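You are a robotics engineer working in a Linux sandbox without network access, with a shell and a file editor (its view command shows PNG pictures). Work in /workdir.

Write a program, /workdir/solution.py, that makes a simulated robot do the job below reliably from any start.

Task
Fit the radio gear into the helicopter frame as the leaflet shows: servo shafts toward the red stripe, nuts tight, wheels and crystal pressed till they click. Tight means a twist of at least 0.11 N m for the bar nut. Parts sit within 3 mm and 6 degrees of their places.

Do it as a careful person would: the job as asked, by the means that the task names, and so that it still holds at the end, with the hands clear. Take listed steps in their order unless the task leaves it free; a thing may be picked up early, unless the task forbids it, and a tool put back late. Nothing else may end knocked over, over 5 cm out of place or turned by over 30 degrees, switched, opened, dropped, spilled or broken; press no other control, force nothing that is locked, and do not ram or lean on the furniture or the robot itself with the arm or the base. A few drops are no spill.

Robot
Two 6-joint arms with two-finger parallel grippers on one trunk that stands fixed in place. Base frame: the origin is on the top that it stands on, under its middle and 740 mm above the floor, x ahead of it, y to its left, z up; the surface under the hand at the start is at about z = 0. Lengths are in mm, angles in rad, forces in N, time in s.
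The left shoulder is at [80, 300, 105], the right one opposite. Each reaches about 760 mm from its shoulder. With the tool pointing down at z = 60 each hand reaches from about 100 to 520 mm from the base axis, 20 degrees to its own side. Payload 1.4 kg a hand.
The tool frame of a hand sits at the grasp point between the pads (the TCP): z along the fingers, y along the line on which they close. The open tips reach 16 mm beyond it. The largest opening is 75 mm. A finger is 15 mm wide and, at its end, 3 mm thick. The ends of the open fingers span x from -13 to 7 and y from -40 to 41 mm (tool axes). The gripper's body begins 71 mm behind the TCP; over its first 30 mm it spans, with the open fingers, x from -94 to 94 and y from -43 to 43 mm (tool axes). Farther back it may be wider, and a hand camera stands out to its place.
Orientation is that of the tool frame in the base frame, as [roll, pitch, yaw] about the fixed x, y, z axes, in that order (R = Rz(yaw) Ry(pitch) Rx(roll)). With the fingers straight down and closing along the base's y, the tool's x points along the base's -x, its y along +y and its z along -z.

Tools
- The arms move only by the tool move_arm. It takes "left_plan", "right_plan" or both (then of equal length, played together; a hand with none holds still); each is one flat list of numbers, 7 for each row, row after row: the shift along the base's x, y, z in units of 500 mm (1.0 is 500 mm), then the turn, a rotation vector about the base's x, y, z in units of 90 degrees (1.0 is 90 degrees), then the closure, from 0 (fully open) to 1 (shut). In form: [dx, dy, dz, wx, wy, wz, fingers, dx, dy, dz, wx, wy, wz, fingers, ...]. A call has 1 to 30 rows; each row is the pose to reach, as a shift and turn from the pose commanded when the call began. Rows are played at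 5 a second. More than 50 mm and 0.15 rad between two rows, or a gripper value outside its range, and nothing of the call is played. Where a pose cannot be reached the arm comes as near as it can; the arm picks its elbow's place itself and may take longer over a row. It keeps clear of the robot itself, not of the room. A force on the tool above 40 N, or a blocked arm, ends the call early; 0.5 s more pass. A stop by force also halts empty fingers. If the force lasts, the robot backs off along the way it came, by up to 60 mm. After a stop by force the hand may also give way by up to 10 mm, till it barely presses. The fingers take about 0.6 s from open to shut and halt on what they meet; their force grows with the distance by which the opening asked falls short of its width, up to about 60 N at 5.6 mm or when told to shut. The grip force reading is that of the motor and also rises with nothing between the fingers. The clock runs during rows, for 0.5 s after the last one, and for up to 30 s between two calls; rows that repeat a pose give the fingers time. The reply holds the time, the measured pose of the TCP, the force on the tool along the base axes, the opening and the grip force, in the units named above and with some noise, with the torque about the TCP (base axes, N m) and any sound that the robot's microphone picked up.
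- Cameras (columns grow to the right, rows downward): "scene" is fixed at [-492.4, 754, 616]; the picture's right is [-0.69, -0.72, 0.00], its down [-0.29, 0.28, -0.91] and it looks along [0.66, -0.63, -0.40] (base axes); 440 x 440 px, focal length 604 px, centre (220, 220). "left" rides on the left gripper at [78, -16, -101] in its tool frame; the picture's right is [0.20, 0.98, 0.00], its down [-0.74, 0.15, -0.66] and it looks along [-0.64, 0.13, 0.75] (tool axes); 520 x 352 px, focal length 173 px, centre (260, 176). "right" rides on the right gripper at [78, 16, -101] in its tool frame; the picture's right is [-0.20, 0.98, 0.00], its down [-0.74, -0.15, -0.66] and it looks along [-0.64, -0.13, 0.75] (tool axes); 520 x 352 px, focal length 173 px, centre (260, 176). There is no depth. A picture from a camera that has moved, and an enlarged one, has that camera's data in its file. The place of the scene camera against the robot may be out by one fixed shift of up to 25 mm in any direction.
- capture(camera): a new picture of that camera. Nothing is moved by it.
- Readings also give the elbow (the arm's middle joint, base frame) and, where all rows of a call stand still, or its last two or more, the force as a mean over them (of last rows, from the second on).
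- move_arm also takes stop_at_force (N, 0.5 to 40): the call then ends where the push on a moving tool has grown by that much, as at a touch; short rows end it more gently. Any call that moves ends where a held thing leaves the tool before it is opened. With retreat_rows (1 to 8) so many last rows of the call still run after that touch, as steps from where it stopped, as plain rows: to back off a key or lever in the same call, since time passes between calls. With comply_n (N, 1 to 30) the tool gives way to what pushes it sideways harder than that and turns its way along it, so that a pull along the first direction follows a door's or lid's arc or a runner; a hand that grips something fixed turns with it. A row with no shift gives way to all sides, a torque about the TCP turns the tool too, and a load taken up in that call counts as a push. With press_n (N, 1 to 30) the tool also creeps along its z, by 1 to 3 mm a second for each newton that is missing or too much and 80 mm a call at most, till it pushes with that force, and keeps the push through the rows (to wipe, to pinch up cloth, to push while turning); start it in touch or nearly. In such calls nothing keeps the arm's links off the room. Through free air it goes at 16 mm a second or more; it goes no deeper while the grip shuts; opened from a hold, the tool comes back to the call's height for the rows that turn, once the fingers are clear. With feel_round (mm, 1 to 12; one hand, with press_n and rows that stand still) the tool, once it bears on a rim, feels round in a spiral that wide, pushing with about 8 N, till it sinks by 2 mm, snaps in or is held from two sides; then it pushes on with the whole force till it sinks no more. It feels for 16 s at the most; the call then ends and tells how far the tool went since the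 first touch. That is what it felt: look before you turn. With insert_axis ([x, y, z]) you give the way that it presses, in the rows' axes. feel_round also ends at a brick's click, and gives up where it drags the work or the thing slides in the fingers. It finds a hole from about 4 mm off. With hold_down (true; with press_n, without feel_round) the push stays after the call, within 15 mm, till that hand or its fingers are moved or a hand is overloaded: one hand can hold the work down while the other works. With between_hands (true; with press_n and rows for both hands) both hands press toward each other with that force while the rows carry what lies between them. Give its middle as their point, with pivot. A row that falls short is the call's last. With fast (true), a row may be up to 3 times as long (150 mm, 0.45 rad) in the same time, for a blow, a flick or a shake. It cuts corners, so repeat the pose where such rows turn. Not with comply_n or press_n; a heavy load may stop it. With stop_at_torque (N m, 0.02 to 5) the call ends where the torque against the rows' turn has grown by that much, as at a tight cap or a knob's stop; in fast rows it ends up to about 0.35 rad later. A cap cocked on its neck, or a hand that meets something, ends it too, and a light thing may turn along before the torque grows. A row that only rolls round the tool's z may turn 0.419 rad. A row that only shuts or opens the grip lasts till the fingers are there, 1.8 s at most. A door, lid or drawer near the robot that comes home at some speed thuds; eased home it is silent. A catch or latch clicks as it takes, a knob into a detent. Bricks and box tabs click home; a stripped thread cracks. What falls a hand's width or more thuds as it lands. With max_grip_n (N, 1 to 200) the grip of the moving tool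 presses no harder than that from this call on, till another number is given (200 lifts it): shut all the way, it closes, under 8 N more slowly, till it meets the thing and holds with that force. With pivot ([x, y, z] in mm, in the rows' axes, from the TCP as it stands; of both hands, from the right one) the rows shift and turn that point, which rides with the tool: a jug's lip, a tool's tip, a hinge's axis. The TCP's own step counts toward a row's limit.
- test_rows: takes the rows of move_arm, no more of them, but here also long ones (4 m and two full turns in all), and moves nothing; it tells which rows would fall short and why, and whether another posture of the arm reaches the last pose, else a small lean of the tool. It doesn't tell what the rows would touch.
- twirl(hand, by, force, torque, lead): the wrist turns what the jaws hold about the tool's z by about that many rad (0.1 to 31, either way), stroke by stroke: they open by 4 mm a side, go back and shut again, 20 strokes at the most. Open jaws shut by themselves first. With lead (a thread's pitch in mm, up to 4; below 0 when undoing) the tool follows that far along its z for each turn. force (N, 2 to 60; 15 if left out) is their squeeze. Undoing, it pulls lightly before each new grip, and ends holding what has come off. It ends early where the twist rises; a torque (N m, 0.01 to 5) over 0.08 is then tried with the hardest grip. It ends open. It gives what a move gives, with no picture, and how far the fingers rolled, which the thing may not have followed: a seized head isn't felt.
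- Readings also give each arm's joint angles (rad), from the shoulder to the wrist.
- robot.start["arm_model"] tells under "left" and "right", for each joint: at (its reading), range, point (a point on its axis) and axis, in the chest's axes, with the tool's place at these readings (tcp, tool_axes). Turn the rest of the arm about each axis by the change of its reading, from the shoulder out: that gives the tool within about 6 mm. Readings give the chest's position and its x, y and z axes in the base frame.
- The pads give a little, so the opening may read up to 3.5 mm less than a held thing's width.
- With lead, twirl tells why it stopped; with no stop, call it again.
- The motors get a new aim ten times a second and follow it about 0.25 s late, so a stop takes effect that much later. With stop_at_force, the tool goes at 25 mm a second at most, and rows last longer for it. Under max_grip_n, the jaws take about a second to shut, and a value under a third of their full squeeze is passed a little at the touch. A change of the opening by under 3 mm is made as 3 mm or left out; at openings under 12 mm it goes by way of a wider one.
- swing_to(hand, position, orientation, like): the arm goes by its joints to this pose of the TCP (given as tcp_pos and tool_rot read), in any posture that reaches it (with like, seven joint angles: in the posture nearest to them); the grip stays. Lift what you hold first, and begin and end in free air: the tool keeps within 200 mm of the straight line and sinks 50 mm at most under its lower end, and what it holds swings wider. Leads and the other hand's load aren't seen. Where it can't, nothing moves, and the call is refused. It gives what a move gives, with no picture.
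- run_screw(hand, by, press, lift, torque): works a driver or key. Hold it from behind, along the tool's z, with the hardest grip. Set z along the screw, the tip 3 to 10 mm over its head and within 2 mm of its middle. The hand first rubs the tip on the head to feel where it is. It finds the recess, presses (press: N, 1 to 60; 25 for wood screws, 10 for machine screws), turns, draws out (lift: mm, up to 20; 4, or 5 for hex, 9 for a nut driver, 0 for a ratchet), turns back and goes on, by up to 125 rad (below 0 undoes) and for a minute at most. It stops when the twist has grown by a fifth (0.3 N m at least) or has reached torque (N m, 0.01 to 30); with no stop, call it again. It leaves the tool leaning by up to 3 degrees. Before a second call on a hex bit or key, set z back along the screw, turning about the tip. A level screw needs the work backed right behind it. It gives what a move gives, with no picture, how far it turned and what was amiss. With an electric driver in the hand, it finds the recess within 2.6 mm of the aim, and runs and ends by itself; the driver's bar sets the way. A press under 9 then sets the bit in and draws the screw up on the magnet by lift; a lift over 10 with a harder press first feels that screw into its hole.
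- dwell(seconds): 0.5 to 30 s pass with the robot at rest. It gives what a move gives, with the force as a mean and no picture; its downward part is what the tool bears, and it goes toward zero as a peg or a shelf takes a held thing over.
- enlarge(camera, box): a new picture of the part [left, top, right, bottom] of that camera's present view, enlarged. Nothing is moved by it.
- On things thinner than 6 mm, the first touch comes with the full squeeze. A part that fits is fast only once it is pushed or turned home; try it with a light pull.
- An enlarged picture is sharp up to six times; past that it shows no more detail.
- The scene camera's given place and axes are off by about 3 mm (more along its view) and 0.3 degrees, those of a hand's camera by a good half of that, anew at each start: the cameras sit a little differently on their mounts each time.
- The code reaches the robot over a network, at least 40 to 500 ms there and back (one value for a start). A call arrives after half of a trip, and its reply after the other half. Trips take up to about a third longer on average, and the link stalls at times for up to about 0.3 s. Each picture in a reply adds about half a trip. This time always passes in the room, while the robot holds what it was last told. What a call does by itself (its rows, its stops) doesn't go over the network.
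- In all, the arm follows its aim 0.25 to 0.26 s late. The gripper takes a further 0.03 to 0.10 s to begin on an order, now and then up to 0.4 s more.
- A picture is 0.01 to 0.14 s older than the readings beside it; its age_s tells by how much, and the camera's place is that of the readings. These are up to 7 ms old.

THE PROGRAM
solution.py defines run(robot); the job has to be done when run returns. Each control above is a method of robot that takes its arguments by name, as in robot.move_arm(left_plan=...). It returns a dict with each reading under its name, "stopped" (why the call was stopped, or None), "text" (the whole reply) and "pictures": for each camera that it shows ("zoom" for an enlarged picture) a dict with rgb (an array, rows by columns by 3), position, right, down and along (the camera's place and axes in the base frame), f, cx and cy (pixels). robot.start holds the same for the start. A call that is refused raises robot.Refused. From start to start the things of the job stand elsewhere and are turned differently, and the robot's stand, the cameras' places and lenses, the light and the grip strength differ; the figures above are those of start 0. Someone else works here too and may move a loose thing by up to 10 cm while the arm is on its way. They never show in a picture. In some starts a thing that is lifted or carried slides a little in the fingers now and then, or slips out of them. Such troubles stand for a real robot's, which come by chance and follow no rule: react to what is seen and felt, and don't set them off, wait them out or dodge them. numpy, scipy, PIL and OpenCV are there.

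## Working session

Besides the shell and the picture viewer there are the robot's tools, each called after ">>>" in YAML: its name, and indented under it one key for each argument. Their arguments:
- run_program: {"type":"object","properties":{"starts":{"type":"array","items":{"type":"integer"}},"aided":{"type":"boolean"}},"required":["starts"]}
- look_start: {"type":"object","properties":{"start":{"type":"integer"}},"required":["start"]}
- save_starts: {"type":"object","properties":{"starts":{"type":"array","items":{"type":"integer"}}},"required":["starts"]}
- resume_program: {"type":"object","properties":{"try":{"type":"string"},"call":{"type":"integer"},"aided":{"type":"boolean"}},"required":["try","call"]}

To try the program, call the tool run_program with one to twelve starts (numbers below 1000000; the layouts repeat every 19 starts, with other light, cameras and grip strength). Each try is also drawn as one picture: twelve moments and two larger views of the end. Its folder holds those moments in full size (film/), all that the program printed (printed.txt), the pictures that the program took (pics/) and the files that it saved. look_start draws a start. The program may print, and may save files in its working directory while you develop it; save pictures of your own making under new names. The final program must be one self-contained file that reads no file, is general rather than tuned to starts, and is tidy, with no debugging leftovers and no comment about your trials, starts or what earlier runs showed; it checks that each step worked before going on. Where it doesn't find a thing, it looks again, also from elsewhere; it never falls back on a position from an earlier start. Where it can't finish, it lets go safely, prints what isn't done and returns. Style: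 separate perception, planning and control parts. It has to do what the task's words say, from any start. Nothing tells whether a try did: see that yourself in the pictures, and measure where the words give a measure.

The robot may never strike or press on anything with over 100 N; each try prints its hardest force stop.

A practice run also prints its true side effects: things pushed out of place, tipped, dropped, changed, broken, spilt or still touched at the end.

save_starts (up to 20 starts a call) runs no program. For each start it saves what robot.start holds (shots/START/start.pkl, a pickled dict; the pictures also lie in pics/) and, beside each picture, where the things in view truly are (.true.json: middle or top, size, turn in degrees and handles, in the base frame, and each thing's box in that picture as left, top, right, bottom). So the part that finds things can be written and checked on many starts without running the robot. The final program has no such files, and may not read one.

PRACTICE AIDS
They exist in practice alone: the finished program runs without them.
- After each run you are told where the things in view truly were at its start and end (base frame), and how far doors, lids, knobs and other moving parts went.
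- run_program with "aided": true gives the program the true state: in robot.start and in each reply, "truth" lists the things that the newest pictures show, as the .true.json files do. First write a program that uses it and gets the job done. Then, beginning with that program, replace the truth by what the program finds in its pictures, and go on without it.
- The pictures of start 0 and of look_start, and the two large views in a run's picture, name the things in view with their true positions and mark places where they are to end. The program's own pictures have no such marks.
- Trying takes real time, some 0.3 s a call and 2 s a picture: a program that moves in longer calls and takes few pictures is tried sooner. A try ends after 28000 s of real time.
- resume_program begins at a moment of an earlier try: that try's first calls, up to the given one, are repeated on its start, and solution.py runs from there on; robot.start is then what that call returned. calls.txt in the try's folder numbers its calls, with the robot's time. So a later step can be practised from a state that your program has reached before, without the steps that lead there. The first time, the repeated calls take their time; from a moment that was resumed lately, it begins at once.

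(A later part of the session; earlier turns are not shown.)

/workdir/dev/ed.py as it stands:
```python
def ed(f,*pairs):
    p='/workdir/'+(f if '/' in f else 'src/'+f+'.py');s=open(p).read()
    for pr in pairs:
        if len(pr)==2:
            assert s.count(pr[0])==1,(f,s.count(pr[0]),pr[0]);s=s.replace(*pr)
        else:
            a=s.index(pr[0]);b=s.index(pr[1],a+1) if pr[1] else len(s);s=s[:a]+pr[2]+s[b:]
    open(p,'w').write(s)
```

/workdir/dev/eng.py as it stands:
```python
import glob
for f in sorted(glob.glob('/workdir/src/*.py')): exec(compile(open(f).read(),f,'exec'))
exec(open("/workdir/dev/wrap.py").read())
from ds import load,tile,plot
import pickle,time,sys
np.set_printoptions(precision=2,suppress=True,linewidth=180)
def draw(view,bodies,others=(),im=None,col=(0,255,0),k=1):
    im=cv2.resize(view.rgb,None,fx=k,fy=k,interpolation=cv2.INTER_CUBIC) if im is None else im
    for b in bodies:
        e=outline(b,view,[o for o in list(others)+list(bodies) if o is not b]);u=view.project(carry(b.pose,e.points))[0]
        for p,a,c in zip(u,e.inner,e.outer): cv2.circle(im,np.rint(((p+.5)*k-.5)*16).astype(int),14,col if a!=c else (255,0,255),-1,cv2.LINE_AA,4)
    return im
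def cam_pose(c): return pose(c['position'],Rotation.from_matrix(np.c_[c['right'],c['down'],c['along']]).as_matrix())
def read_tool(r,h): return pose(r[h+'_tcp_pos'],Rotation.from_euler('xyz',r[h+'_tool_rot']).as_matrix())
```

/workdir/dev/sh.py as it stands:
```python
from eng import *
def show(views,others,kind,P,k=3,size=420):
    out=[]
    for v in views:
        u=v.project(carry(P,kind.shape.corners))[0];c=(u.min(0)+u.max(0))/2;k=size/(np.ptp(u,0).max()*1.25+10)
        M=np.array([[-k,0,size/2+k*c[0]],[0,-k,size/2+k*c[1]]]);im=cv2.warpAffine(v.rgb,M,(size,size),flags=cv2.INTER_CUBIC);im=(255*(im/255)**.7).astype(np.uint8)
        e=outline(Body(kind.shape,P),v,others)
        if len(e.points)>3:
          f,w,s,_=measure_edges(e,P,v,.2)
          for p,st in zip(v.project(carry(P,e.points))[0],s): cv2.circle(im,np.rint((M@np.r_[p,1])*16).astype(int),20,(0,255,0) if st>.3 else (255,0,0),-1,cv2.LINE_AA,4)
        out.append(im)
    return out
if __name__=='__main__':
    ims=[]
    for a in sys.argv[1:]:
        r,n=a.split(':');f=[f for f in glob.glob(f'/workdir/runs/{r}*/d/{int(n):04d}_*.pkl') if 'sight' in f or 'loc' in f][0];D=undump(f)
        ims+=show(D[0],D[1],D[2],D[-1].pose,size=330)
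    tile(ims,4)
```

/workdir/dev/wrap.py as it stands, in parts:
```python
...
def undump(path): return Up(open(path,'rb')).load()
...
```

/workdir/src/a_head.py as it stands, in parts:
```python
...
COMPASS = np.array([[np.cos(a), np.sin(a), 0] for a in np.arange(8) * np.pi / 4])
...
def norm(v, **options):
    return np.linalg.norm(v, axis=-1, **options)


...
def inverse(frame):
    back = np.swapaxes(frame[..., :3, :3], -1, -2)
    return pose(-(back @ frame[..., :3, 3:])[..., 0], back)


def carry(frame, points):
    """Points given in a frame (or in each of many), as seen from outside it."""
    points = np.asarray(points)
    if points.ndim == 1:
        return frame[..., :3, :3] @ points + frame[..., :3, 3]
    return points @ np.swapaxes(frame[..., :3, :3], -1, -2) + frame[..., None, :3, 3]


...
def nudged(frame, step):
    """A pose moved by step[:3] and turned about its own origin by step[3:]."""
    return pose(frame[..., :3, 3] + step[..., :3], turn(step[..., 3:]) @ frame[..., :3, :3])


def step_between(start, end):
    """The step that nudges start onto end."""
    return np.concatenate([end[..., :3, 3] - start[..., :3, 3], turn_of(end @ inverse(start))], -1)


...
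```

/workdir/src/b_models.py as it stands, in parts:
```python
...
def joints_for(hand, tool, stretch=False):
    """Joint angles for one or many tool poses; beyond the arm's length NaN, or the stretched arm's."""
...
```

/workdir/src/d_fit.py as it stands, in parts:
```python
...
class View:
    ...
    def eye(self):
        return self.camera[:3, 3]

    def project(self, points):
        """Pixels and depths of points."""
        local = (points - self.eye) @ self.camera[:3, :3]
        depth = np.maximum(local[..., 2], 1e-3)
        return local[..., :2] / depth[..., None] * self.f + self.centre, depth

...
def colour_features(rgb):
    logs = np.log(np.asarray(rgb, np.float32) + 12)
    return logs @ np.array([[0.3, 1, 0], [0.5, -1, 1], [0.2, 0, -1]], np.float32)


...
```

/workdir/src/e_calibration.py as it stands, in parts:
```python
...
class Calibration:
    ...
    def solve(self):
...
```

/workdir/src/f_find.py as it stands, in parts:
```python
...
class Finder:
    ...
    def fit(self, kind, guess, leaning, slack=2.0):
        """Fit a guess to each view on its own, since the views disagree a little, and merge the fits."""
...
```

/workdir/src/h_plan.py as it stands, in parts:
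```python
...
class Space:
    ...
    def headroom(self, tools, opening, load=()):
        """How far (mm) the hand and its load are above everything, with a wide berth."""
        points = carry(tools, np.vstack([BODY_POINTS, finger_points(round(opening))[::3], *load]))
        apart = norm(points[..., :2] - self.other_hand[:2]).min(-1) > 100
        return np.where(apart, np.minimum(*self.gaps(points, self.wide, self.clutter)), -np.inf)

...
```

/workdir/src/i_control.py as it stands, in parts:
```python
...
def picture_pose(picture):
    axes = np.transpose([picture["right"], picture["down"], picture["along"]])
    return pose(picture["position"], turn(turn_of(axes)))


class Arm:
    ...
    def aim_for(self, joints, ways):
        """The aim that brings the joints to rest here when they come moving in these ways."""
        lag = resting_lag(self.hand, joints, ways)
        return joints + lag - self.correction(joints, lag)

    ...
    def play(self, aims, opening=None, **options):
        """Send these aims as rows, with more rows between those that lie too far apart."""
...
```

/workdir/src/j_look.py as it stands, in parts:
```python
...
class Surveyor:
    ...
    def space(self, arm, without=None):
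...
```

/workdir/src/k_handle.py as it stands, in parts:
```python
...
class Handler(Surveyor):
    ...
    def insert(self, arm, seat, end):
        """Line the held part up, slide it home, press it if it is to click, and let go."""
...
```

>>> run_program:
  starts: [190]

```text
start 190: the program ran to its end; ended at 98 s after 64 calls; force stops 0; side effects: none; picture: runs/030_start190/film.png
truly, at the start (base frame, mm): servo middle [410.0, -132.0, 34.0], turned -90.0 degrees; servo middle [437.0, -197.0, 34.0], turned -63.0 degrees; servo middle [309.0, -137.0, 34.0], turned -57.0 degrees; servo middle [320.0, -192.0, 34.0], turned -90.0 degrees; clamp bar middle [255.0, 63.0, 20.0], turned -90.0 degrees; clamp bar middle [163.0, 70.0, 20.0], turned 92.0 degrees; flight battery middle [235.0, 282.0, 27.0], turned -23.0 degrees; silver gyro middle [410.0, 278.0, 29.0], turned -90.0 degrees; red receiver middle [301.0, 262.0, 23.0], turned 167.0 degrees; bar nut middle [255.0, -57.0, 18.0], turned -90.0 degrees; bar nut middle [201.0, -104.0, 18.0], turned 119.0 degrees; servo wheel middle [250.0, -112.0, 17.0], turned -90.0 degrees; servo wheel middle [250.0, -167.0, 17.0], turned -90.0 degrees; servo wheel middle [148.0, -126.0, 5.0], turned 153.0 degrees; servo wheel middle [105.0, -38.0, 5.0], turned 30.0 degrees; receiver crystal middle [376.0, 237.0, 15.0], turned -108.0 degrees
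truly, at the end (base frame, mm): servo middle [410.0, -132.0, 34.0], turned -90.0 degrees; servo middle [437.0, -197.0, 34.0], turned -63.0 degrees; servo middle [309.0, -137.0, 34.0], turned -57.0 degrees; servo middle [320.0, -192.0, 34.0], turned -90.0 degrees; clamp bar middle [255.0, 63.0, 20.0], turned -90.0 degrees; clamp bar middle [163.0, 70.0, 20.0], turned 92.0 degrees; flight battery middle [235.0, 282.0, 27.0], turned -23.0 degrees; silver gyro middle [410.0, 278.0, 29.0], turned -90.0 degrees; red receiver middle [301.0, 262.0, 23.0], turned 167.0 degrees; bar nut middle [255.0, -57.0, 18.0], turned -90.0 degrees; bar nut middle [201.0, -104.0, 18.0], turned 119.0 degrees; servo wheel middle [250.0, -112.0, 17.0], turned -90.0 degrees; servo wheel middle [250.0, -167.0, 17.0], turned -90.0 degrees; servo wheel middle [148.0, -126.0, 5.0], turned 153.0 degrees; servo wheel middle [105.0, -38.0, 5.0], turned 30.0 degrees; receiver crystal middle [376.0, 237.0, 15.0], turned -108.0 degrees
right 0 0 [  76.83   16.58 -102.12] [-29.42 -36.22  96.76] [0. 0. 0.]
right -80 0 [  78.05   16.98 -101.65] [-29.53 -36.38  96.73] [0.1 0.  0.1]
right 80 0 [  77.14   15.21 -101.71] [-29.5 -36.1  96.8] [-0.1  0.   0. ]
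right 0 -30 [  76.56   16.73 -101.16] [-29.41 -36.31  96.77] [0. 0. 0.]
right 60 -20 [  76.68   15.64 -101.68] [-29.43 -36.16  96.77] [0. 0. 0.]
right -100 0 [  78.09   16.97 -101.54] [-29.53 -36.32  96.71] [0. 0. 0.]
mount,base [  77.68   16.15 -101.07    0.86    0.42    0.72] 0.32774788773396324
left 0 0 [  77.54  -15.75 -100.54] [-34.24 -28.    74.63] [0. 0. 0.]
left -80 0 [  77.85  -15.73 -100.76] [-34.31 -28.    74.6 ] [0. 0. 0.]
left 80 0 [  77.29  -16.02 -100.68] [-34.37 -27.79  74.75] [0. 0. 0.]
left 0 -30 [  77.42  -15.74 -100.99] [-34.19 -27.89  74.67] [0. 0. 0.]
left 60 -20 [  77.52  -16.05 -100.75] [-34.33 -27.92  74.64] [0. 0. 0.]
left -100 0 [  78.05  -16.31 -100.75] [-34.43 -28.06  74.6 ] [0. 0. 0.]
mount,base [  77.62  -16.07 -100.84    0.06    0.31   -0.08] 0.3042335992211491
['stopped', 'text', 'taken', 'pictures'] ['stopped', 'text', '2.00 times; it has an f, cx and cy of its own', 'pictures']
```

```bash
cd /workdir/dev; cat > /tmp/e.py <<'EOF'
import sys; sys.path.insert(0,'/workdir/dev')
from ed import ed
ed('e_calibration',
("        self.finger_fits, self.sightings = [], []\n","        self.finger_fits, self.sightings = [], []\n        self.report_weight, self.report_pull = 0.03 * np.eye(6), np.zeros((6, 2))\n"),
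("    def terms(self, joints, lag):",'''    def reading_at(self, camera, last_reading):
        """The tool's reading when a picture was taken.

        The picture's camera pose has errors of its own, fixed in the base's axes and in the tool's.
        """
        rows = np.c_[np.eye(3), last_reading[:3, :3]]
        miss = step_between(last_reading @ self.nominal_mount, camera)
        if norm(miss[:3]) < 4:
            self.report_weight += rows.T @ rows
            self.report_pull += rows.T @ miss.reshape(2, 3).T
        error = rows @ np.linalg.solve(self.report_weight, self.report_pull)
        return nudged(camera, -error.T.ravel()) @ inverse(self.nominal_mount)

    def terms(self, joints, lag):'''))
ed('i_control',("joints_for(self.hand, picture_pose(picture) @ inverse(self.calibration.nominal_mount), stretch=True)","joints_for(self.hand, self.calibration.reading_at(picture_pose(picture), self.read_pose), stretch=True)"))
EOF
python3 /tmp/e.py; python3 sh.py 028_start194:1114 028_start194:1118 028_start191:1153 028_start194:1193 028_start194:1254; cd ..; ./lg2 028:191 1126 1154 | grep -v plan; ./lg2 028:194 1183 1194;  ./lg2 028:194 1210 1255 | tail -12
```

```text
1126 track wheel 2 (8.9 -79.6 65.6 y15.7 t1.0) 0.82 316 moved 2.6
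1126 INSTALLED wheel ['(8.9 -79.6 65.6 y30.0 t1.0)']
1130 locate wheel 1 (-398.8 -167.4 4.8 y76.3 t0.0) sup 0.67 agr 0.57 sh 1.00 m 0.81 False
1139 track wheel 1 (-400.0 -170.2 36.1 y87.3 t0.8) 0.64 145 moved 4.34
1139 grip wheel w 22.1 [-0.7 -0.6 -4.1 -0.4 0.3 0.4]
1142 track wheel 1 (11.7 -122.3 88.3 y8.7 t0.8) 0.52 140 moved 0.99
1142 grip wheel w 22.1 [ 0.5 -0.2 -0.7 0.1 -0.6 -0.1]
1145 track wheel 1 (9.9 -123.5 87.5 y10.3 t0.4) 0.51 145 moved 0.21
1145 grip wheel w 22.1 [ 0.1 0.1 -0.1 -0.1 -0. 0.1]
1149 track wheel 2 (8.8 -123.5 87.8 y-15.1 t2.2) 0.46 143 moved 1.79
1153 track wheel 2 (12.0 -121.3 71.9 y10.7 t0.2) 0.35 161 moved 0.81
1153 SETBACK the part is out of sight ['deliver', 'insert', 'g', 'align']
1153 * recover
1154 * unload
1186 locate wheel 1 (-132.4 -177.5 16.3 y132.7 t0.0) sup 0.85 agr 0.82 sh 1.00 m 1.84 True
1193 track wheel 1 (-134.2 -177.0 38.9 y144.6 t7.6) 0.46 137 moved 5.55
1193 SETBACK the part is not properly held ['deliver', 'pick', 'g', 'check_grip']
1193 * recover
1194 * unload
1222 track wheel 2 (9.1 -121.6 88.6 y138.6 t1.5) 0.76 143 moved 2.91
1226 track wheel 2 (7.1 -119.6 71.0 y138.7 t0.4) 0.75 141 moved 0.68
1230 track wheel 2 (7.6 -118.9 76.4 y138.9 t0.9) 0.78 140 moved 0.05
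1234 track wheel 2 (6.8 -118.7 73.7 y138.9 t0.5) 0.76 137 moved 0.16
1238 track wheel 2 (6.9 -118.0 74.8 y139.0 t0.6) 0.74 142 moved 0.14
1242 track wheel 2 (6.6 -118.4 73.0 y139.0 t0.3) 0.75 142 moved 0.19
1246 track wheel 2 (8.1 -118.6 76.5 y151.3 t15.0) 0.48 138 moved 5.42
1250 track wheel 2 (7.0 -118.8 73.4 y139.0 t1.0) 0.45 162 moved 0.53
1254 track wheel 2 (8.3 -117.7 73.6 y141.1 t1.6) 0.45 164 moved 0.9
1254 SETBACK the part is out of sight ['deliver', 'insert', 'g', 'align']
1254 * recover
1255 * unload
```

View /workdir/pics/a.png

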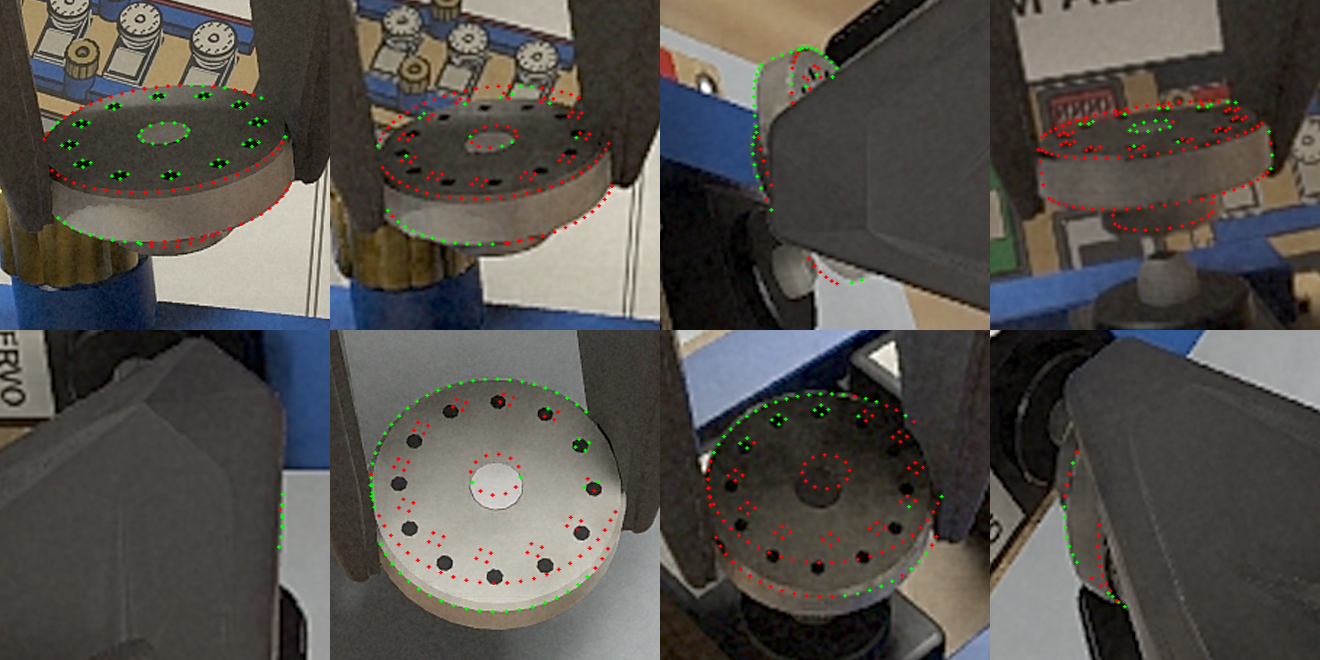

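```bash
cd /workdir/dev; cat > w2.py <<'EOF'
from eng import *
for r,n in ((194,1114),(191,1153),(194,1254),(194,1280),(190,1054),(197,1107)):
    views,others,kind,(p,prior,tool),fit=undump('/workdir/runs/028_start%d/d/%04d_sight_wheel.pkl'%(r,n))
    v=views[0];pts=carry(fit.pose,5*COMPASS+9*Z);u=np.rint(v.project(pts)[0]).astype(int)
    f=colour_features(cv2.GaussianBlur(v.rgb,(0,0),1.5))[u[:,1],u[:,0]]-v.mat_colour
    print(r,n,f[f[:,0].argsort()][[0,4,7]].tolist().__repr__()[:0],*f[f[:,0].argsort()][[0,4,7]])
EOF
python3 w2.py; cd ..; for s in 190 191 192 193 194 195 196 197; do ./lg 028:$s | awk -v s=$s '$2=="track" && $10<0.62 {printf "%s:%s %s%s %s/%s; ", s,$1,substr($3,1,3),$4,$10,$11}'; echo; done
```

```text
194 1114  [-1.53  0.07  0.15] [-1.46  0.09  0.14] [-1.36  0.07  0.15]
191 1153  [-1.26  0.09  0.16] [-1.18  0.08  0.12] [-1.12  0.14  0.14]
194 1254  [-2.21  0.12  0.15] [-1.8   0.09  0.16] [-1.39  0.11  0.15]
194 1280  [-1.24  0.06  0.09] [-0.51  0.06  0.1 ] [-0.05  0.05  0.08]
190 1054  [-0.99  0.07  0.08] [-0.08  0.05  0.08] [0.22 0.06 0.08]
197 1107  [-0.14  0.05  0.08] [0.05 0.05 0.08] [0.19 0.05 0.08]
190:705 nut1 0.56/63; 190:931 whe2 0.48/252; 190:1298 whe2 0.37/305; 
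191:1091 whe2 0.59/197; 191:1142 whe1 0.52/140; 191:1145 whe1 0.51/145; 191:1149 whe2 0.46/143; 191:1153 whe2 0.35/161; 191:2071 gyr1 0.24/114; 191:2073 gyr1 0.23/109; 191:2075 gyr1 0.35/164; 

193:1098 whe2 0.58/170; 
194:799 nut2 0.59/113; 194:1118 whe2 0.42/194; 194:1149 whe2 0.54/194; 194:1193 whe1 0.46/137; 194:1246 whe2 0.48/138; 194:1250 whe2 0.45/162; 194:1254 whe2 0.45/164; 194:1646 whe1 0.48/135; 

196:155 ser1 0.61/86; 196:168 ser2 0.61/147; 196:173 ser2 0.61/146; 
197:747 nut1 0.6/64; 197:751 nut2 0.54/121; 197:755 nut2 0.6/125; 197:760 nut2 0.58/117; 197:1100 whe1 0.53/111; 
```

```bash
cd /workdir/dev; python3 sh.py 028_start190:705 028_start190:931 028_start190:1298 028_start191:2071 028_start191:2075 028_start196:155 028_start196:168 028_start197:751 028_start197:1100 028_start194:1646 028_start193:1098
```

```text
(no output)
```

View /workdir/pics/a.png

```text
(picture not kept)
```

```bash
cd /workdir; ./lg 028:190 925 936; ./lg 028:190 1290 1301; echo; ./lg 028:191 1900 2072 | grep -v glide | cut -c1-170 | awk '!/gauge/ || $1<1915 || ($1>1975 && $1<2000)'
```

```text
927 track wheel 1 (8.9 -37.7 106.3 y-45.4 t2.9) 0.74 127 moved 0.09
927 grip wheel w 21.6 [-0. 0. 0. -0. -0.2 0. ]
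930 gauge [-0.65 0.63 -0.43 -0.15 0.06 -0.04] 0.7 169
931 gauge [ 1.18 0.66 0.12 -0.05 0.13 0.14] 0.84 157
931 track wheel 2 (7.6 -38.1 106.9 y-45.7 t2.9) 0.48 252 moved 0.65
932 glide l [ -1 53 46 -58 1 3] err [ 0.1 -6. 8.3 -5.2 1.3 0.7] [-0.6 0.3 0.3]
934 gauge [ 0.13 0.08 -0.05 -0.02 0.02 0.07] 0.68 195
935 gauge [-0.55 -0.69 0.2 -0.02 -0.09 -0.02] 0.84 137
935 track wheel 2 (7.9 -37.9 75.0 y-45.9 t0.5) 0.74 212 moved 2.72
936 glide l [ -3 -8 18 -28 -2 -2] err [-1.6 -5.8 2.6 -8.7 -2.7 -4.6] [ 0.9 -1.3 1.9]
1290 gauge [-0.08 -0. 0.08 0.01 -0.03 -0.07] 0.9 59
1290 gauge [-0.13 0.01 0.09 0.08 -0.1 -0.1 ] 0.9 59
1290 track wheel 2 (8.2 -119.6 64.9 y137.1 t1.9) 0.75 137 moved 0.94
1292 > move_arm heard: snap
1294 pressed True
1294 * release
1297 gauge [-0.19 0.53 -0.18 -0.02 -0.08 0.07] 0.82 168
1298 gauge [ 0.01 0. -0.18 -0.03 -0.01 0.01] 0.91 75
1298 track wheel 2 (7.9 -119.0 62.1 y158.2 t10.5) 0.37 305 moved 4.64
1298 * lose
1298 * inspect
1301 gauge [ 0.24 0.67 -0.19 0. 0.06 -0.04] 0.87 280
1301 track wheel 1 (8.6 -119.5 64.3 y-13.1 t1.6) 0.79 151 moved 3.17
1301 INSTALLED wheel ['(8.6 -119.5 64.3 y0.0 t1.6)']
1301 * review
1301 plan receiver ('left', True, (0.37), [0.0, 0.0, 16.0], (32.0), '(-79 196 39 h-103 l7)', '(28 64 53 h-0 l8)', '(29.0 64.0 26.1 y0.0 t0.0)')

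1901 track battery 1 (-2.6 124.2 65.6 y0.2 t11.3) 0.93 158 moved 12.29
1901 grip battery w 28.5 [-0. -0. -5.2 -0.1 11.6 -0.3]
1901 plan battery ('left', True, (0.14), [23.87212397158327, 0.16635797702561692, 12.446249947811015], 28.5, '(22 124 83 h-0 l14)', '(21 122 51 h-0 l14)', '(0.0 122.0 28.
1904 track battery 1 (-5.3 136.2 56.5 y0.3 t2.9) 0.93 158 moved 0.1
1904 grip battery w 28.5 [ 0. -0. -0. -0. 0.1 0. ]
1907 gauge [ 1.83 -1.25 0.23 0.09 0.04 -0.11] 0.54 68
1907 gauge [ 1.93 -1.32 0.23 0.11 0.08 -0.21] 0.57 58
1908 gauge [ 1.04 0.56 0.33 0.05 0.07 -0.13] 0.42 126
1908 gauge [ 0.53 -0.26 2.15 0.9 0.85 0.31] 0.41 127
1908 track battery 2 (-5.1 136.7 55.8 y0.1 t3.4) 0.86 278 moved 1.0
1911 gauge [ 1.96 -1.65 0.22 0.03 -0.08 -0.22] 0.58 49
1911 gauge [ 1.99 -1.02 0.11 0.2 0.05 -0.38] 0.58 47
1912 gauge [ 0.77 0.32 0.54 0.08 0.17 -0.14] 0.35 118
1912 gauge [ 0.31 0.16 0.88 0.95 -0.39 -0.14] 0.35 118
1912 SETBACK the frame is not where it was ['insert', 'g', 'align', 'measure']
1912 * recover
1916 * unload
1920 * set_down
1922 stroke 7.7 (-86 241 37 h0 l12) F [-2.1 -0.4 3.6] M [ 0.03 -0.05 0.01] w 28.5 26.8 lag [-0. 24. -4. -0. -0. -1.]
1922 * release
1926 locate battery 1 (-108.0 240.8 26.6 y-0.1 t0.0) sup 0.96 agr 0.95 sh 1.00 m 1.50 True
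1931 find_frame (-0.7 -0.2 0.7 y0.0 t0.5) 0.63 751
1932 find_frame (-0.5 -0.2 0.5 y0.0 t0.6) 0.65 751
1934 find_frame (-0.2 -1.8 4.0 y-0.4 t1.6) 0.61 792
1935 find_frame (0.2 -0.1 1.0 y-0.1 t0.4) 0.61 792
1937 find_frame (0.1 -0.1 0.3 y0.0 t0.5) 0.69 737
1938 find_frame (0.4 -0.0 0.3 y0.0 t0.3) 0.72 742
1940 find_frame (-0.3 0.2 -0.6 y0.0 t0.4) 0.69 668
1941 find_frame (-0.2 0.5 -1.2 y0.0 t0.3) 0.67 669
1943 find_frame (-0.8 0.2 -0.2 y0.1 t0.7) 0.67 676
1944 find_frame (-0.5 0.3 -0.6 y0.1 t0.3) 0.67 678
1946 find_frame (0.4 -1.0 1.2 y-0.0 t0.6) 0.64 774
1947 find_frame (0.3 -0.7 0.8 y-0.1 t0.5) 0.68 776
1949 find_frame (0.6 -0.0 0.9 y-0.0 t0.4) 0.66 787
1950 find_frame (0.5 -0.1 0.7 y-0.1 t0.3) 0.65 789
1952 find_frame (0.1 -0.3 0.6 y0.1 t0.5) 0.69 708
1953 find_frame (0.1 -0.1 0.4 y0.0 t0.4) 0.71 726
1953 SETBACK the helicopter frame was not found ['install', 'g', 'recover', 'find_frame']
1953 * recover
1955 plan battery ('left', True, (0.29), [0.0, 0.0, 23.0], (29.0), '(-108 241 46 h-0 l-0)', '(0 122 60 h-0 l-0)', '(0.0 122.0 26.1 y0.0 t0.0)')
1959 locate battery 1 (-107.3 241.2 26.6 y-0.1 t0.0) sup 0.98 agr 0.95 sh 1.00 m 1.50 True
1965 track battery 1 (-106.4 240.0 43.6 y-0.3 t0.5) 0.97 133 moved 1.32
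1965 grip battery w 28.5 [ 0.3 -0.2 -0.8 0.7 0.1 0. ]
1968 track battery 1 (0.0 122.8 51.7 y0.1 t0.7) 0.92 143 moved 0.73
1968 grip battery w 28.5 [ 0.2 -0.1 -0.5 0.1 -0. -0.2]
1972 track battery 2 (-0.5 122.2 51.9 y-0.2 t1.3) 0.76 241 moved 1.02
1976 gauge [ 1.54 0.67 0.38 0.09 0.01 -0. ] 0.67 98
1976 track battery 2 (0.8 123.0 34.8 y-0.3 t1.1) 0.82 241 moved 1.21
1976 creep [-0.6 -1.09 -0. ]
1980 gauge [ 0.14 0.09 -0.11 0.03 0.09 0.01] 0.75 56
1980 gauge [ 0.15 -0.01 0.03 0.07 0.24 0.06] 0.75 56
1981 gauge [-0.01 -0.07 -0.01 0.08 0.02 0. ] 0.72 91
1981 track battery 2 (0.9 122.7 34.9 y-0.5 t1.0) 0.82 241 moved 0.26
1981 creep [-0.72 -0.79 -0. ]
1985 gauge [ 0.21 -0.16 0.01 0.02 0.06 -0.03] 0.76 58
1985 gauge [ 0.23 0.15 -0.15 0.07 0.12 0.03] 0.76 58
1986 gauge [-0.43 -1.05 0.19 0.07 -0.02 -0.1 ] 0.74 87
1986 track battery 2 (1.0 122.3 34.9 y-0.6 t1.1) 0.83 239 moved 0.28
1986 creep [-0.76 -0.36 -0. ]
1990 gauge [ 0.23 -0.15 -0.05 0. 0.01 0.02] 0.77 59
1990 gauge [ 0.23 -0.37 0.06 -0.02 0.02 0.03] 0.78 59
1991 gauge [ 0.17 0.06 -0.09 0.05 -0.02 -0.03] 0.67 92
1991 track battery 2 (-0.3 122.1 34.3 y-0.7 t0.9) 0.8 238 moved 0.12
1991 aligned 0.4
1992 stroke 5.4 (1 122 63 h0 l0) F [-0.8 0. -0.7] M [ 0.02 0.07 -0.03] w 28.5 26.4 lag [-1. 20. 0. -2. -1. 2.]
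1993 gauge [ 0.21 -0.45 0.12 -0.03 0.02 -0.03] 0.77 60
1993 gauge [ 0.23 -0.63 0.22 -0.05 0.02 -0.12] 0.79 60
1994 gauge [ 0.34 1.1 -0. 0.09 0.01 0.06] 0.7 86
1994 track battery 2 (-0.6 122.2 29.5 y-0.7 t0.6) 0.82 200 moved 0.59
1995 * release
1998 gauge [ 0.23 -0.4 0.3 0.04 0.12 -0.01] 0.87 53
1998 gauge [ 0.23 -0.36 0.3 0.02 0.17 0.04] 0.88 53
1999 gauge [-0.89 -1.05 0.02 0. 0.2 -0.01] 0.77 148
1999 track battery 2 (0.7 121.1 26.5 y-0.0 t0.2) 0.83 272 moved 3.23
1999 INSTALLED battery ['(0.7 121.1 26.5 y-0.0 t0.2)']
1999 * review
1999 plan crystal ('right', True, (4.08), [0.0, 0.0, 17.0], 12, '(-100 -34 29 h135 l-28)', '(16 64 64 h-0 l60)', '(29.0 64.0 43.5 y0.0 t0.0)')
2003 locate crystal 1 (-97.8 -43.4 17.5 y-163.2 t82.5) sup 0.59 agr 0.85 sh 1.00 m 0.70 True
2004 SETBACK the place is out of reach ['deliver', 'pick', 'reach', 'posture_for']
2004 * recover
2007 > move_arm right hand out of reach, approached as far as the arm can: row 4 (row 4: joint 4 at its end (1 is at the shoulder); short by 6.0 mm and 0.0 rad)
2008 plan crystal ('left', False, (4.91), [1.0, 0.0, 16.5], 12, '(-104 -33 31 h-44 l43)', '(-187 20 36 h180 l-38)', '(-175.0 20.0 12.0 y180.0 t0.0)')
2012 locate crystal 1 (-97.2 -38.8 15.4 y-44.8 t87.7) sup 0.86 agr 0.88 sh 1.00 m 1.19 True
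2019 track crystal 1 (-88.1 -47.3 49.4 y132.9 t92.9) 0.92 59 moved 3.31
2019 grip crystal w 10.9 [-1.7 0.1 1.5 -0. -5. 0. ]
2022 track crystal 1 (-175.4 23.3 40.0 y179.7 t1.9) 0.88 57 moved 1.06
2022 grip crystal w 10.9 [ 0.1 -0.1 0.5 -0.2 2.3 0.2]
2022 * set_down
2024 stroke 7.3 (-188 22 38 h-180 l-41) F [-1.5 0.7 3. ] M [-0.01 0.02 -0.01] w 10.9 25.8 lag [ 1. 19. -5. 3. 6. -4.]
2024 * release
2028 locate crystal 1 (-173.5 22.3 22.5 y178.0 t0.0) sup 0.75 agr 0.92 sh 1.00 m 0.58 True
2028 plan crystal ('left', True, (0.17), [0.0, 0.0, 17.0], 12, '(-175 22 40 h-2 l7)', '(28 64 71 h-0 l8)', '(29.0 64.0 43.5 y0.0 t0.0)')
2031 locate crystal 1 (-173.3 22.6 22.5 y0.7 t0.0) sup 0.76 agr 0.76 sh 1.00 m 1.00 True
2037 track crystal 1 (-174.6 20.9 46.4 y1.3 t4.1) 0.85 98 moved 4.04
2037 grip crystal w 10.9 [ 1.2 -0.3 -3. 0.4 -3.8 -0.6]
2040 track crystal 1 (29.4 63.0 63.4 y0.1 t0.4) 0.8 98 moved 0.13
2040 grip crystal w 10.9 [ 0.1 0. -0.1 -0.1 -0. 0. ]
2044 track crystal 2 (28.4 63.3 61.9 y0.2 t0.9) 0.72 165 moved 1.33
2048 track crystal 2 (30.3 63.8 52.2 y-0.2 t1.1) 0.7 170 moved 0.17
2048 creep [-0.68 -0.04 -0. ]
2053 track crystal 2 (29.4 64.1 51.4 y-0.3 t0.9) 0.67 168 moved 0.51
2053 aligned 3.33
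2054 stroke 8.3 (29 64 73 h-1 l5) F [-0.7 0.6 0.4] M [ 0.01 -0.02 0.02] w 10.9 26.7 lag [ 1. 24. 3. -7. 1. 1.]
2056 track crystal 2 (28.5 63.5 44.8 y-0.4 t2.3) 0.62 123 moved 1.71
2058 > move_arm heard: snap
2060 pressed True
2060 * release
2064 track crystal 2 (28.7 64.5 43.2 y0.3 t0.5) 0.81 218 moved 1.93
2064 INSTALLED crystal ['(28.7 64.5 43.2 y0.3 t0.5)']
2064 * review
2064 * inspect
2067 track battery 1 (0.3 122.1 25.7 y-0.3 t0.5) 0.89 143 moved 1.61
2067 * inspect
2069 track receiver 1 (28.5 64.6 26.1 y-0.5 t0.6) 0.88 216 moved 0.64
2069 * inspect
2071 track gyro 1 (-15.2 83.7 48.0 y-36.9 t63.8) 0.24 114 moved 54.35
2071 * inspect
```

```bash
cd /workdir; cat mont.py; ./lg2 028:191 1849 1901 | cut -c1-170; cat > dev/pv.py <<'EOF'
import sys,glob,cv2,numpy as np
ims=[]
for a in sys.argv[1:]:
    p=a.split(':')
    if len(p)==3: r=glob.glob('/workdir/runs/%s_start%s'%(p[0],p[1]))[0]
    n=int(p[-1]);f=min(glob.glob(r+'/d/*.png'),key=lambda f:abs(int(f[-8:-4])-n))
    im=cv2.resize(cv2.imread(f)[::-1,::-1],(440,298),interpolation=cv2.INTER_AREA);im=(255*(im/255)**.8).astype(np.uint8)
    cv2.putText(im,f[-8:-4],(4,18),0,.6,(0,0,255),2);ims.append(im)
while len(ims)%3 and len(ims)>3: ims.append(0*ims[0])
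cv2.imwrite('/workdir/pics/a.png',np.vstack([np.hstack(ims[i:i+3]) for i in range(0,len(ims),3)]))
EOF
python3 dev/pv.py 028:191:1886 1887 1907 1908 1932 1999
```

```text
import sys
from PIL import Image
def mont(files,out,cols=3,scale=1):
    ims=[Image.open(f).convert('RGB') for f in files]
    if scale!=1: ims=[i.resize((int(i.width*scale),int(i.height*scale)),Image.LANCZOS) for i in ims]
    w=max(i.width for i in ims);h=max(i.height for i in ims)
    rows=(len(ims)+cols-1)//cols
    W=Image.new('RGB',(w*min(cols,len(ims)),h*rows))
    for k,i in enumerate(ims): W.paste(i,(w*(k%cols),h*(k//cols)))
    W.save(out)
if __name__=='__main__':
    mont(sys.argv[4:],sys.argv[1],int(sys.argv[2]),float(sys.argv[3]))
1849 track receiver 2 (28.5 64.6 26.2 y-0.6 t0.5) 0.89 427 moved 3.42
1849 INSTALLED receiver ['(28.5 64.6 26.2 y-0.6 t0.5)']
1849 * review
1849 plan gyro ('left', True, (0.4), [-14.0, 0.0, 17.0], (40.0), '(16 210 40 h1 l0)', '(-43 64 54 h-0 l-0)', '(-29.0 64.0 26.1 y0.0 t0.0)')
1853 locate gyro 1 (31.6 209.6 29.3 y-0.1 t0.0) sup 0.88 agr 0.70 sh 1.00 m 1.16 True
1859 track gyro 1 (30.9 210.0 44.4 y0.2 t0.3) 0.66 164 moved 2.09
1859 grip gyro w 39.7 [ 1.2 -0.1 -1.5 -0.2 0. -0.3]
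1862 track gyro 1 (-28.8 65.8 55.8 y0.2 t0.8) 0.67 163 moved 0.19
1862 grip gyro w 39.7 [-0. -0. 0. -0.1 -0.1 -0.2]
1866 track gyro 2 (-29.2 64.6 54.6 y-0.1 t0.8) 0.71 216 moved 1.33
1870 track gyro 2 (-29.3 65.5 35.1 y0.8 t0.6) 0.66 179 moved 1.26
1874 track gyro 2 (-27.8 64.0 38.4 y0.0 t1.1) 0.71 182 moved 0.09
1874 creep [-0.27 -0.44 0.18]
1879 track gyro 2 (-28.1 63.7 38.4 y0.1 t1.1) 0.71 182 moved 0.09
1879 aligned 4.55
1880 stroke 9.5 (-44 64 57 h-1 l-1) F [0. 0.1 0. ] M [-0.01 0.01 0.02] w 39.7 26.5 lag [ 1. 16. 3. -6. 1. 2.]
1882 track gyro 2 (-28.6 63.9 27.7 y-3.0 t2.1) 0.64 155 moved 3.03
1883 * release
1887 track gyro 2 (-28.6 64.4 26.6 y1.8 t0.9) 0.84 248 moved 2.67
1887 INSTALLED gyro ['(-28.6 64.4 26.6 y1.8 t0.9)']
1887 * review
1887 plan battery ('left', True, (0.42), [22.0, 0.0, 14.5], (29.0), '(-215 -74 38 h-11 l16)', '(22 122 52 h-0 l-0)', '(0.0 122.0 26.1 y0.0 t0.0)')
1891 locate battery 1 (-238.3 -70.2 19.6 y-9.3 t17.5) sup 0.91 agr 0.95 sh 1.00 m 1.15 True
1898 track battery 1 (-235.6 -72.6 38.5 y-9.6 t15.1) 0.97 146 moved 4.28
1898 grip battery w 28.5 [ 0.6 -0.1 -2.8 0.8 2.2 0.2]
1901 track battery 1 (-2.6 124.2 65.6 y0.2 t11.3) 0.93 158 moved 12.29
1901 grip battery w 28.5 [-0. -0. -5.2 -0.1 11.6 -0.3]
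1901 plan battery ('left', True, (0.14), [23.87212397158327, 0.16635797702561692, 12.446249947811015], 28.5, '(22 124 83 h-0 l14)', '(21 122 51 h-0 l14)', '(0.0 122.0 28.
```

View /workdir/pics/a.png

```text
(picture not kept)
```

```bash
cd /workdir; cat > /tmp/e.py <<'EOF'
import sys; sys.path.insert(0,'/workdir/dev')
from ed import ed
ed('h_plan',
("    first, last = np.minimum(space.headroom(ends, opening, load), berth)\n","    first, last = np.clip(space.headroom(ends, opening, load), 14, berth)\n"))
ed('i_control',
("        count = int(np.ceil(length[-1] + 1.5))","    def miss(",
'''        count = int(np.ceil(length[-1] + 2.5))
        speed = np.minimum(np.minimum(np.arange(1, count + 1) / 3, np.arange(count, 0, -1) / 4), 1)
        marks = np.cumsum(speed) / speed.sum() * length[-1]
        postures = np.transpose([np.interp(marks, length, column) for column in path.T])
        ways, aims = np.zeros(6), []
        for before, posture in zip([path[0], *postures], postures):
            ways = np.clip(ways + (posture - before) / 0.008, -1, 1)
            aims.append(self.aim_for(posture, ways))
        self.play([*aims, aims[-1]], opening, **options)

'''))
EOF
python3 /tmp/e.py; ./lg2 028:190 1429 1475 | cut -c1-170;  ./lg2 028:190 1553 1562 | cut -c1-300; ./lg2 028:190 1195 1207 | cut -c1-300; python3 dev/pv.py 028:190:1433 1440 1443 1449 1456 1558
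```

```text
1429 track battery 2 (0.2 122.1 26.3 y-1.0 t0.1) 0.88 279 moved 1.14
1429 INSTALLED battery ['(0.2 122.1 26.3 y-1.0 t0.1)']
1429 * review
1429 plan crystal ('left', False, (4.9), [1.0, 0.0, 16.5], 12, '(-16 173 29 h-17 l43)', '(-217 94 36 h-150 l-40)', '(-207.8 99.6 12.3 y-150.0 t4.8)')
1433 locate crystal 1 (-5.8 168.1 15.5 y-17.3 t87.7) sup 0.80 agr 0.88 sh 1.00 m 1.13 True
1439 track crystal 1 (7.1 164.3 41.7 y-16.7 t75.0) 0.93 43 moved 6.32
1439 grip crystal w 10.9 [ 0.2 0.1 3.6 0.5 12.6 0. ]
1439 plan crystal ('left', False, (3.06), [7.127740549677404, -0.18426719421034676, 18.08951024327148], 10.9, '(-20 172 61 h-17 l55)', '(-112 229 39 h-120 l-32)', '(-105.
1442 track crystal 1 (-105.2 238.7 43.3 y-120.0 t0.4) 0.85 43 moved 0.6
1442 grip crystal w 10.9 [-0.1 0.1 0.4 -0.1 0.7 0.1]
1442 * set_down
1444 stroke 7.7 (-114 231 39 h-120 l-32) F [-1.7 1.5 2.3] M [-0.07 0.01 0.01] w 10.9 26.4 lag [-1. 13. -3. -2. 0. -1.]
1444 * release
1448 locate crystal 1 (-105.2 248.4 15.5 y-120.5 t87.7) sup 0.62 agr 0.52 sh 1.00 m 0.69 False
1448 * lose
1448 * seek
1451 locate crystal 1 (-104.0 248.6 15.4 y-118.7 t87.7) sup 0.78 agr 0.88 sh 1.00 m 1.45 True
1452 plan crystal ('left', True, (16.23), [0.0, 0.0, 17.0], 12, '(-100 257 29 h61 l-28)', '(16 64 64 h-0 l60)', '(29.0 64.0 43.5 y0.0 t0.0)')
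1455 locate crystal 1 (-104.9 248.0 15.5 y-120.7 t87.7) sup 0.59 agr 0.90 sh 1.00 m 0.91 True
1461 SETBACK the fingers missed the part ['install', 'supply', 'deliver', 'pick']
1461 * recover
1465 plan crystal ('left', True, (17.73), [0.0, 0.0, 17.0], 12, '(-100 256 29 h59 l-28)', '(16 64 64 h-0 l60)', '(29.0 64.0 43.5 y0.0 t0.0)')
1468 locate crystal 1 (-104.7 247.3 15.5 y-120.9 t87.7) sup 0.63 agr 0.90 sh 1.00 m 0.97 True
1474 SETBACK the fingers missed the part ['install', 'supply', 'deliver', 'pick']
1474 * recover
1556 plan crystal ('left', True, (28.23), [0.0, 0.0, 17.0], 12, '(-100 256 29 h59 l-28)', '(16 64 64 h-0 l60)', '(29.0 64.0 43.5 y0.0 t0.0)')
1559 locate crystal 1 (-104.9 248.4 15.5 y-121.0 t87.7) sup 0.57 agr 0.90 sh 1.00 m 0.88 True
1561 * recover
1196 track wheel 2 (9.9 -119.9 76.0 y141.2 t0.2) 0.81 128 moved 0.15
1196 aligned 6.04
1197 stroke 11.0 (6 -119 85 h150 l-8) F [-2.4 -2.7 0.5] M [ 0.03 0.01 -0.01] w 22.1 28.5 lag [ -5. 29. -12. 5. -1. -3.]
1199 track wheel 2 (9.5 -120.6 67.1 y141.2 t1.3) 0.78 126 moved 0.3
1206 SETBACK stopped in row 4 (right hand): the force on the tool passed its limit at 47 N (the readings are from after the stop); the commanded pose is now the measured one ['g', 'press', 'play', 'note']
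1206 * recover
1207 * unload
```

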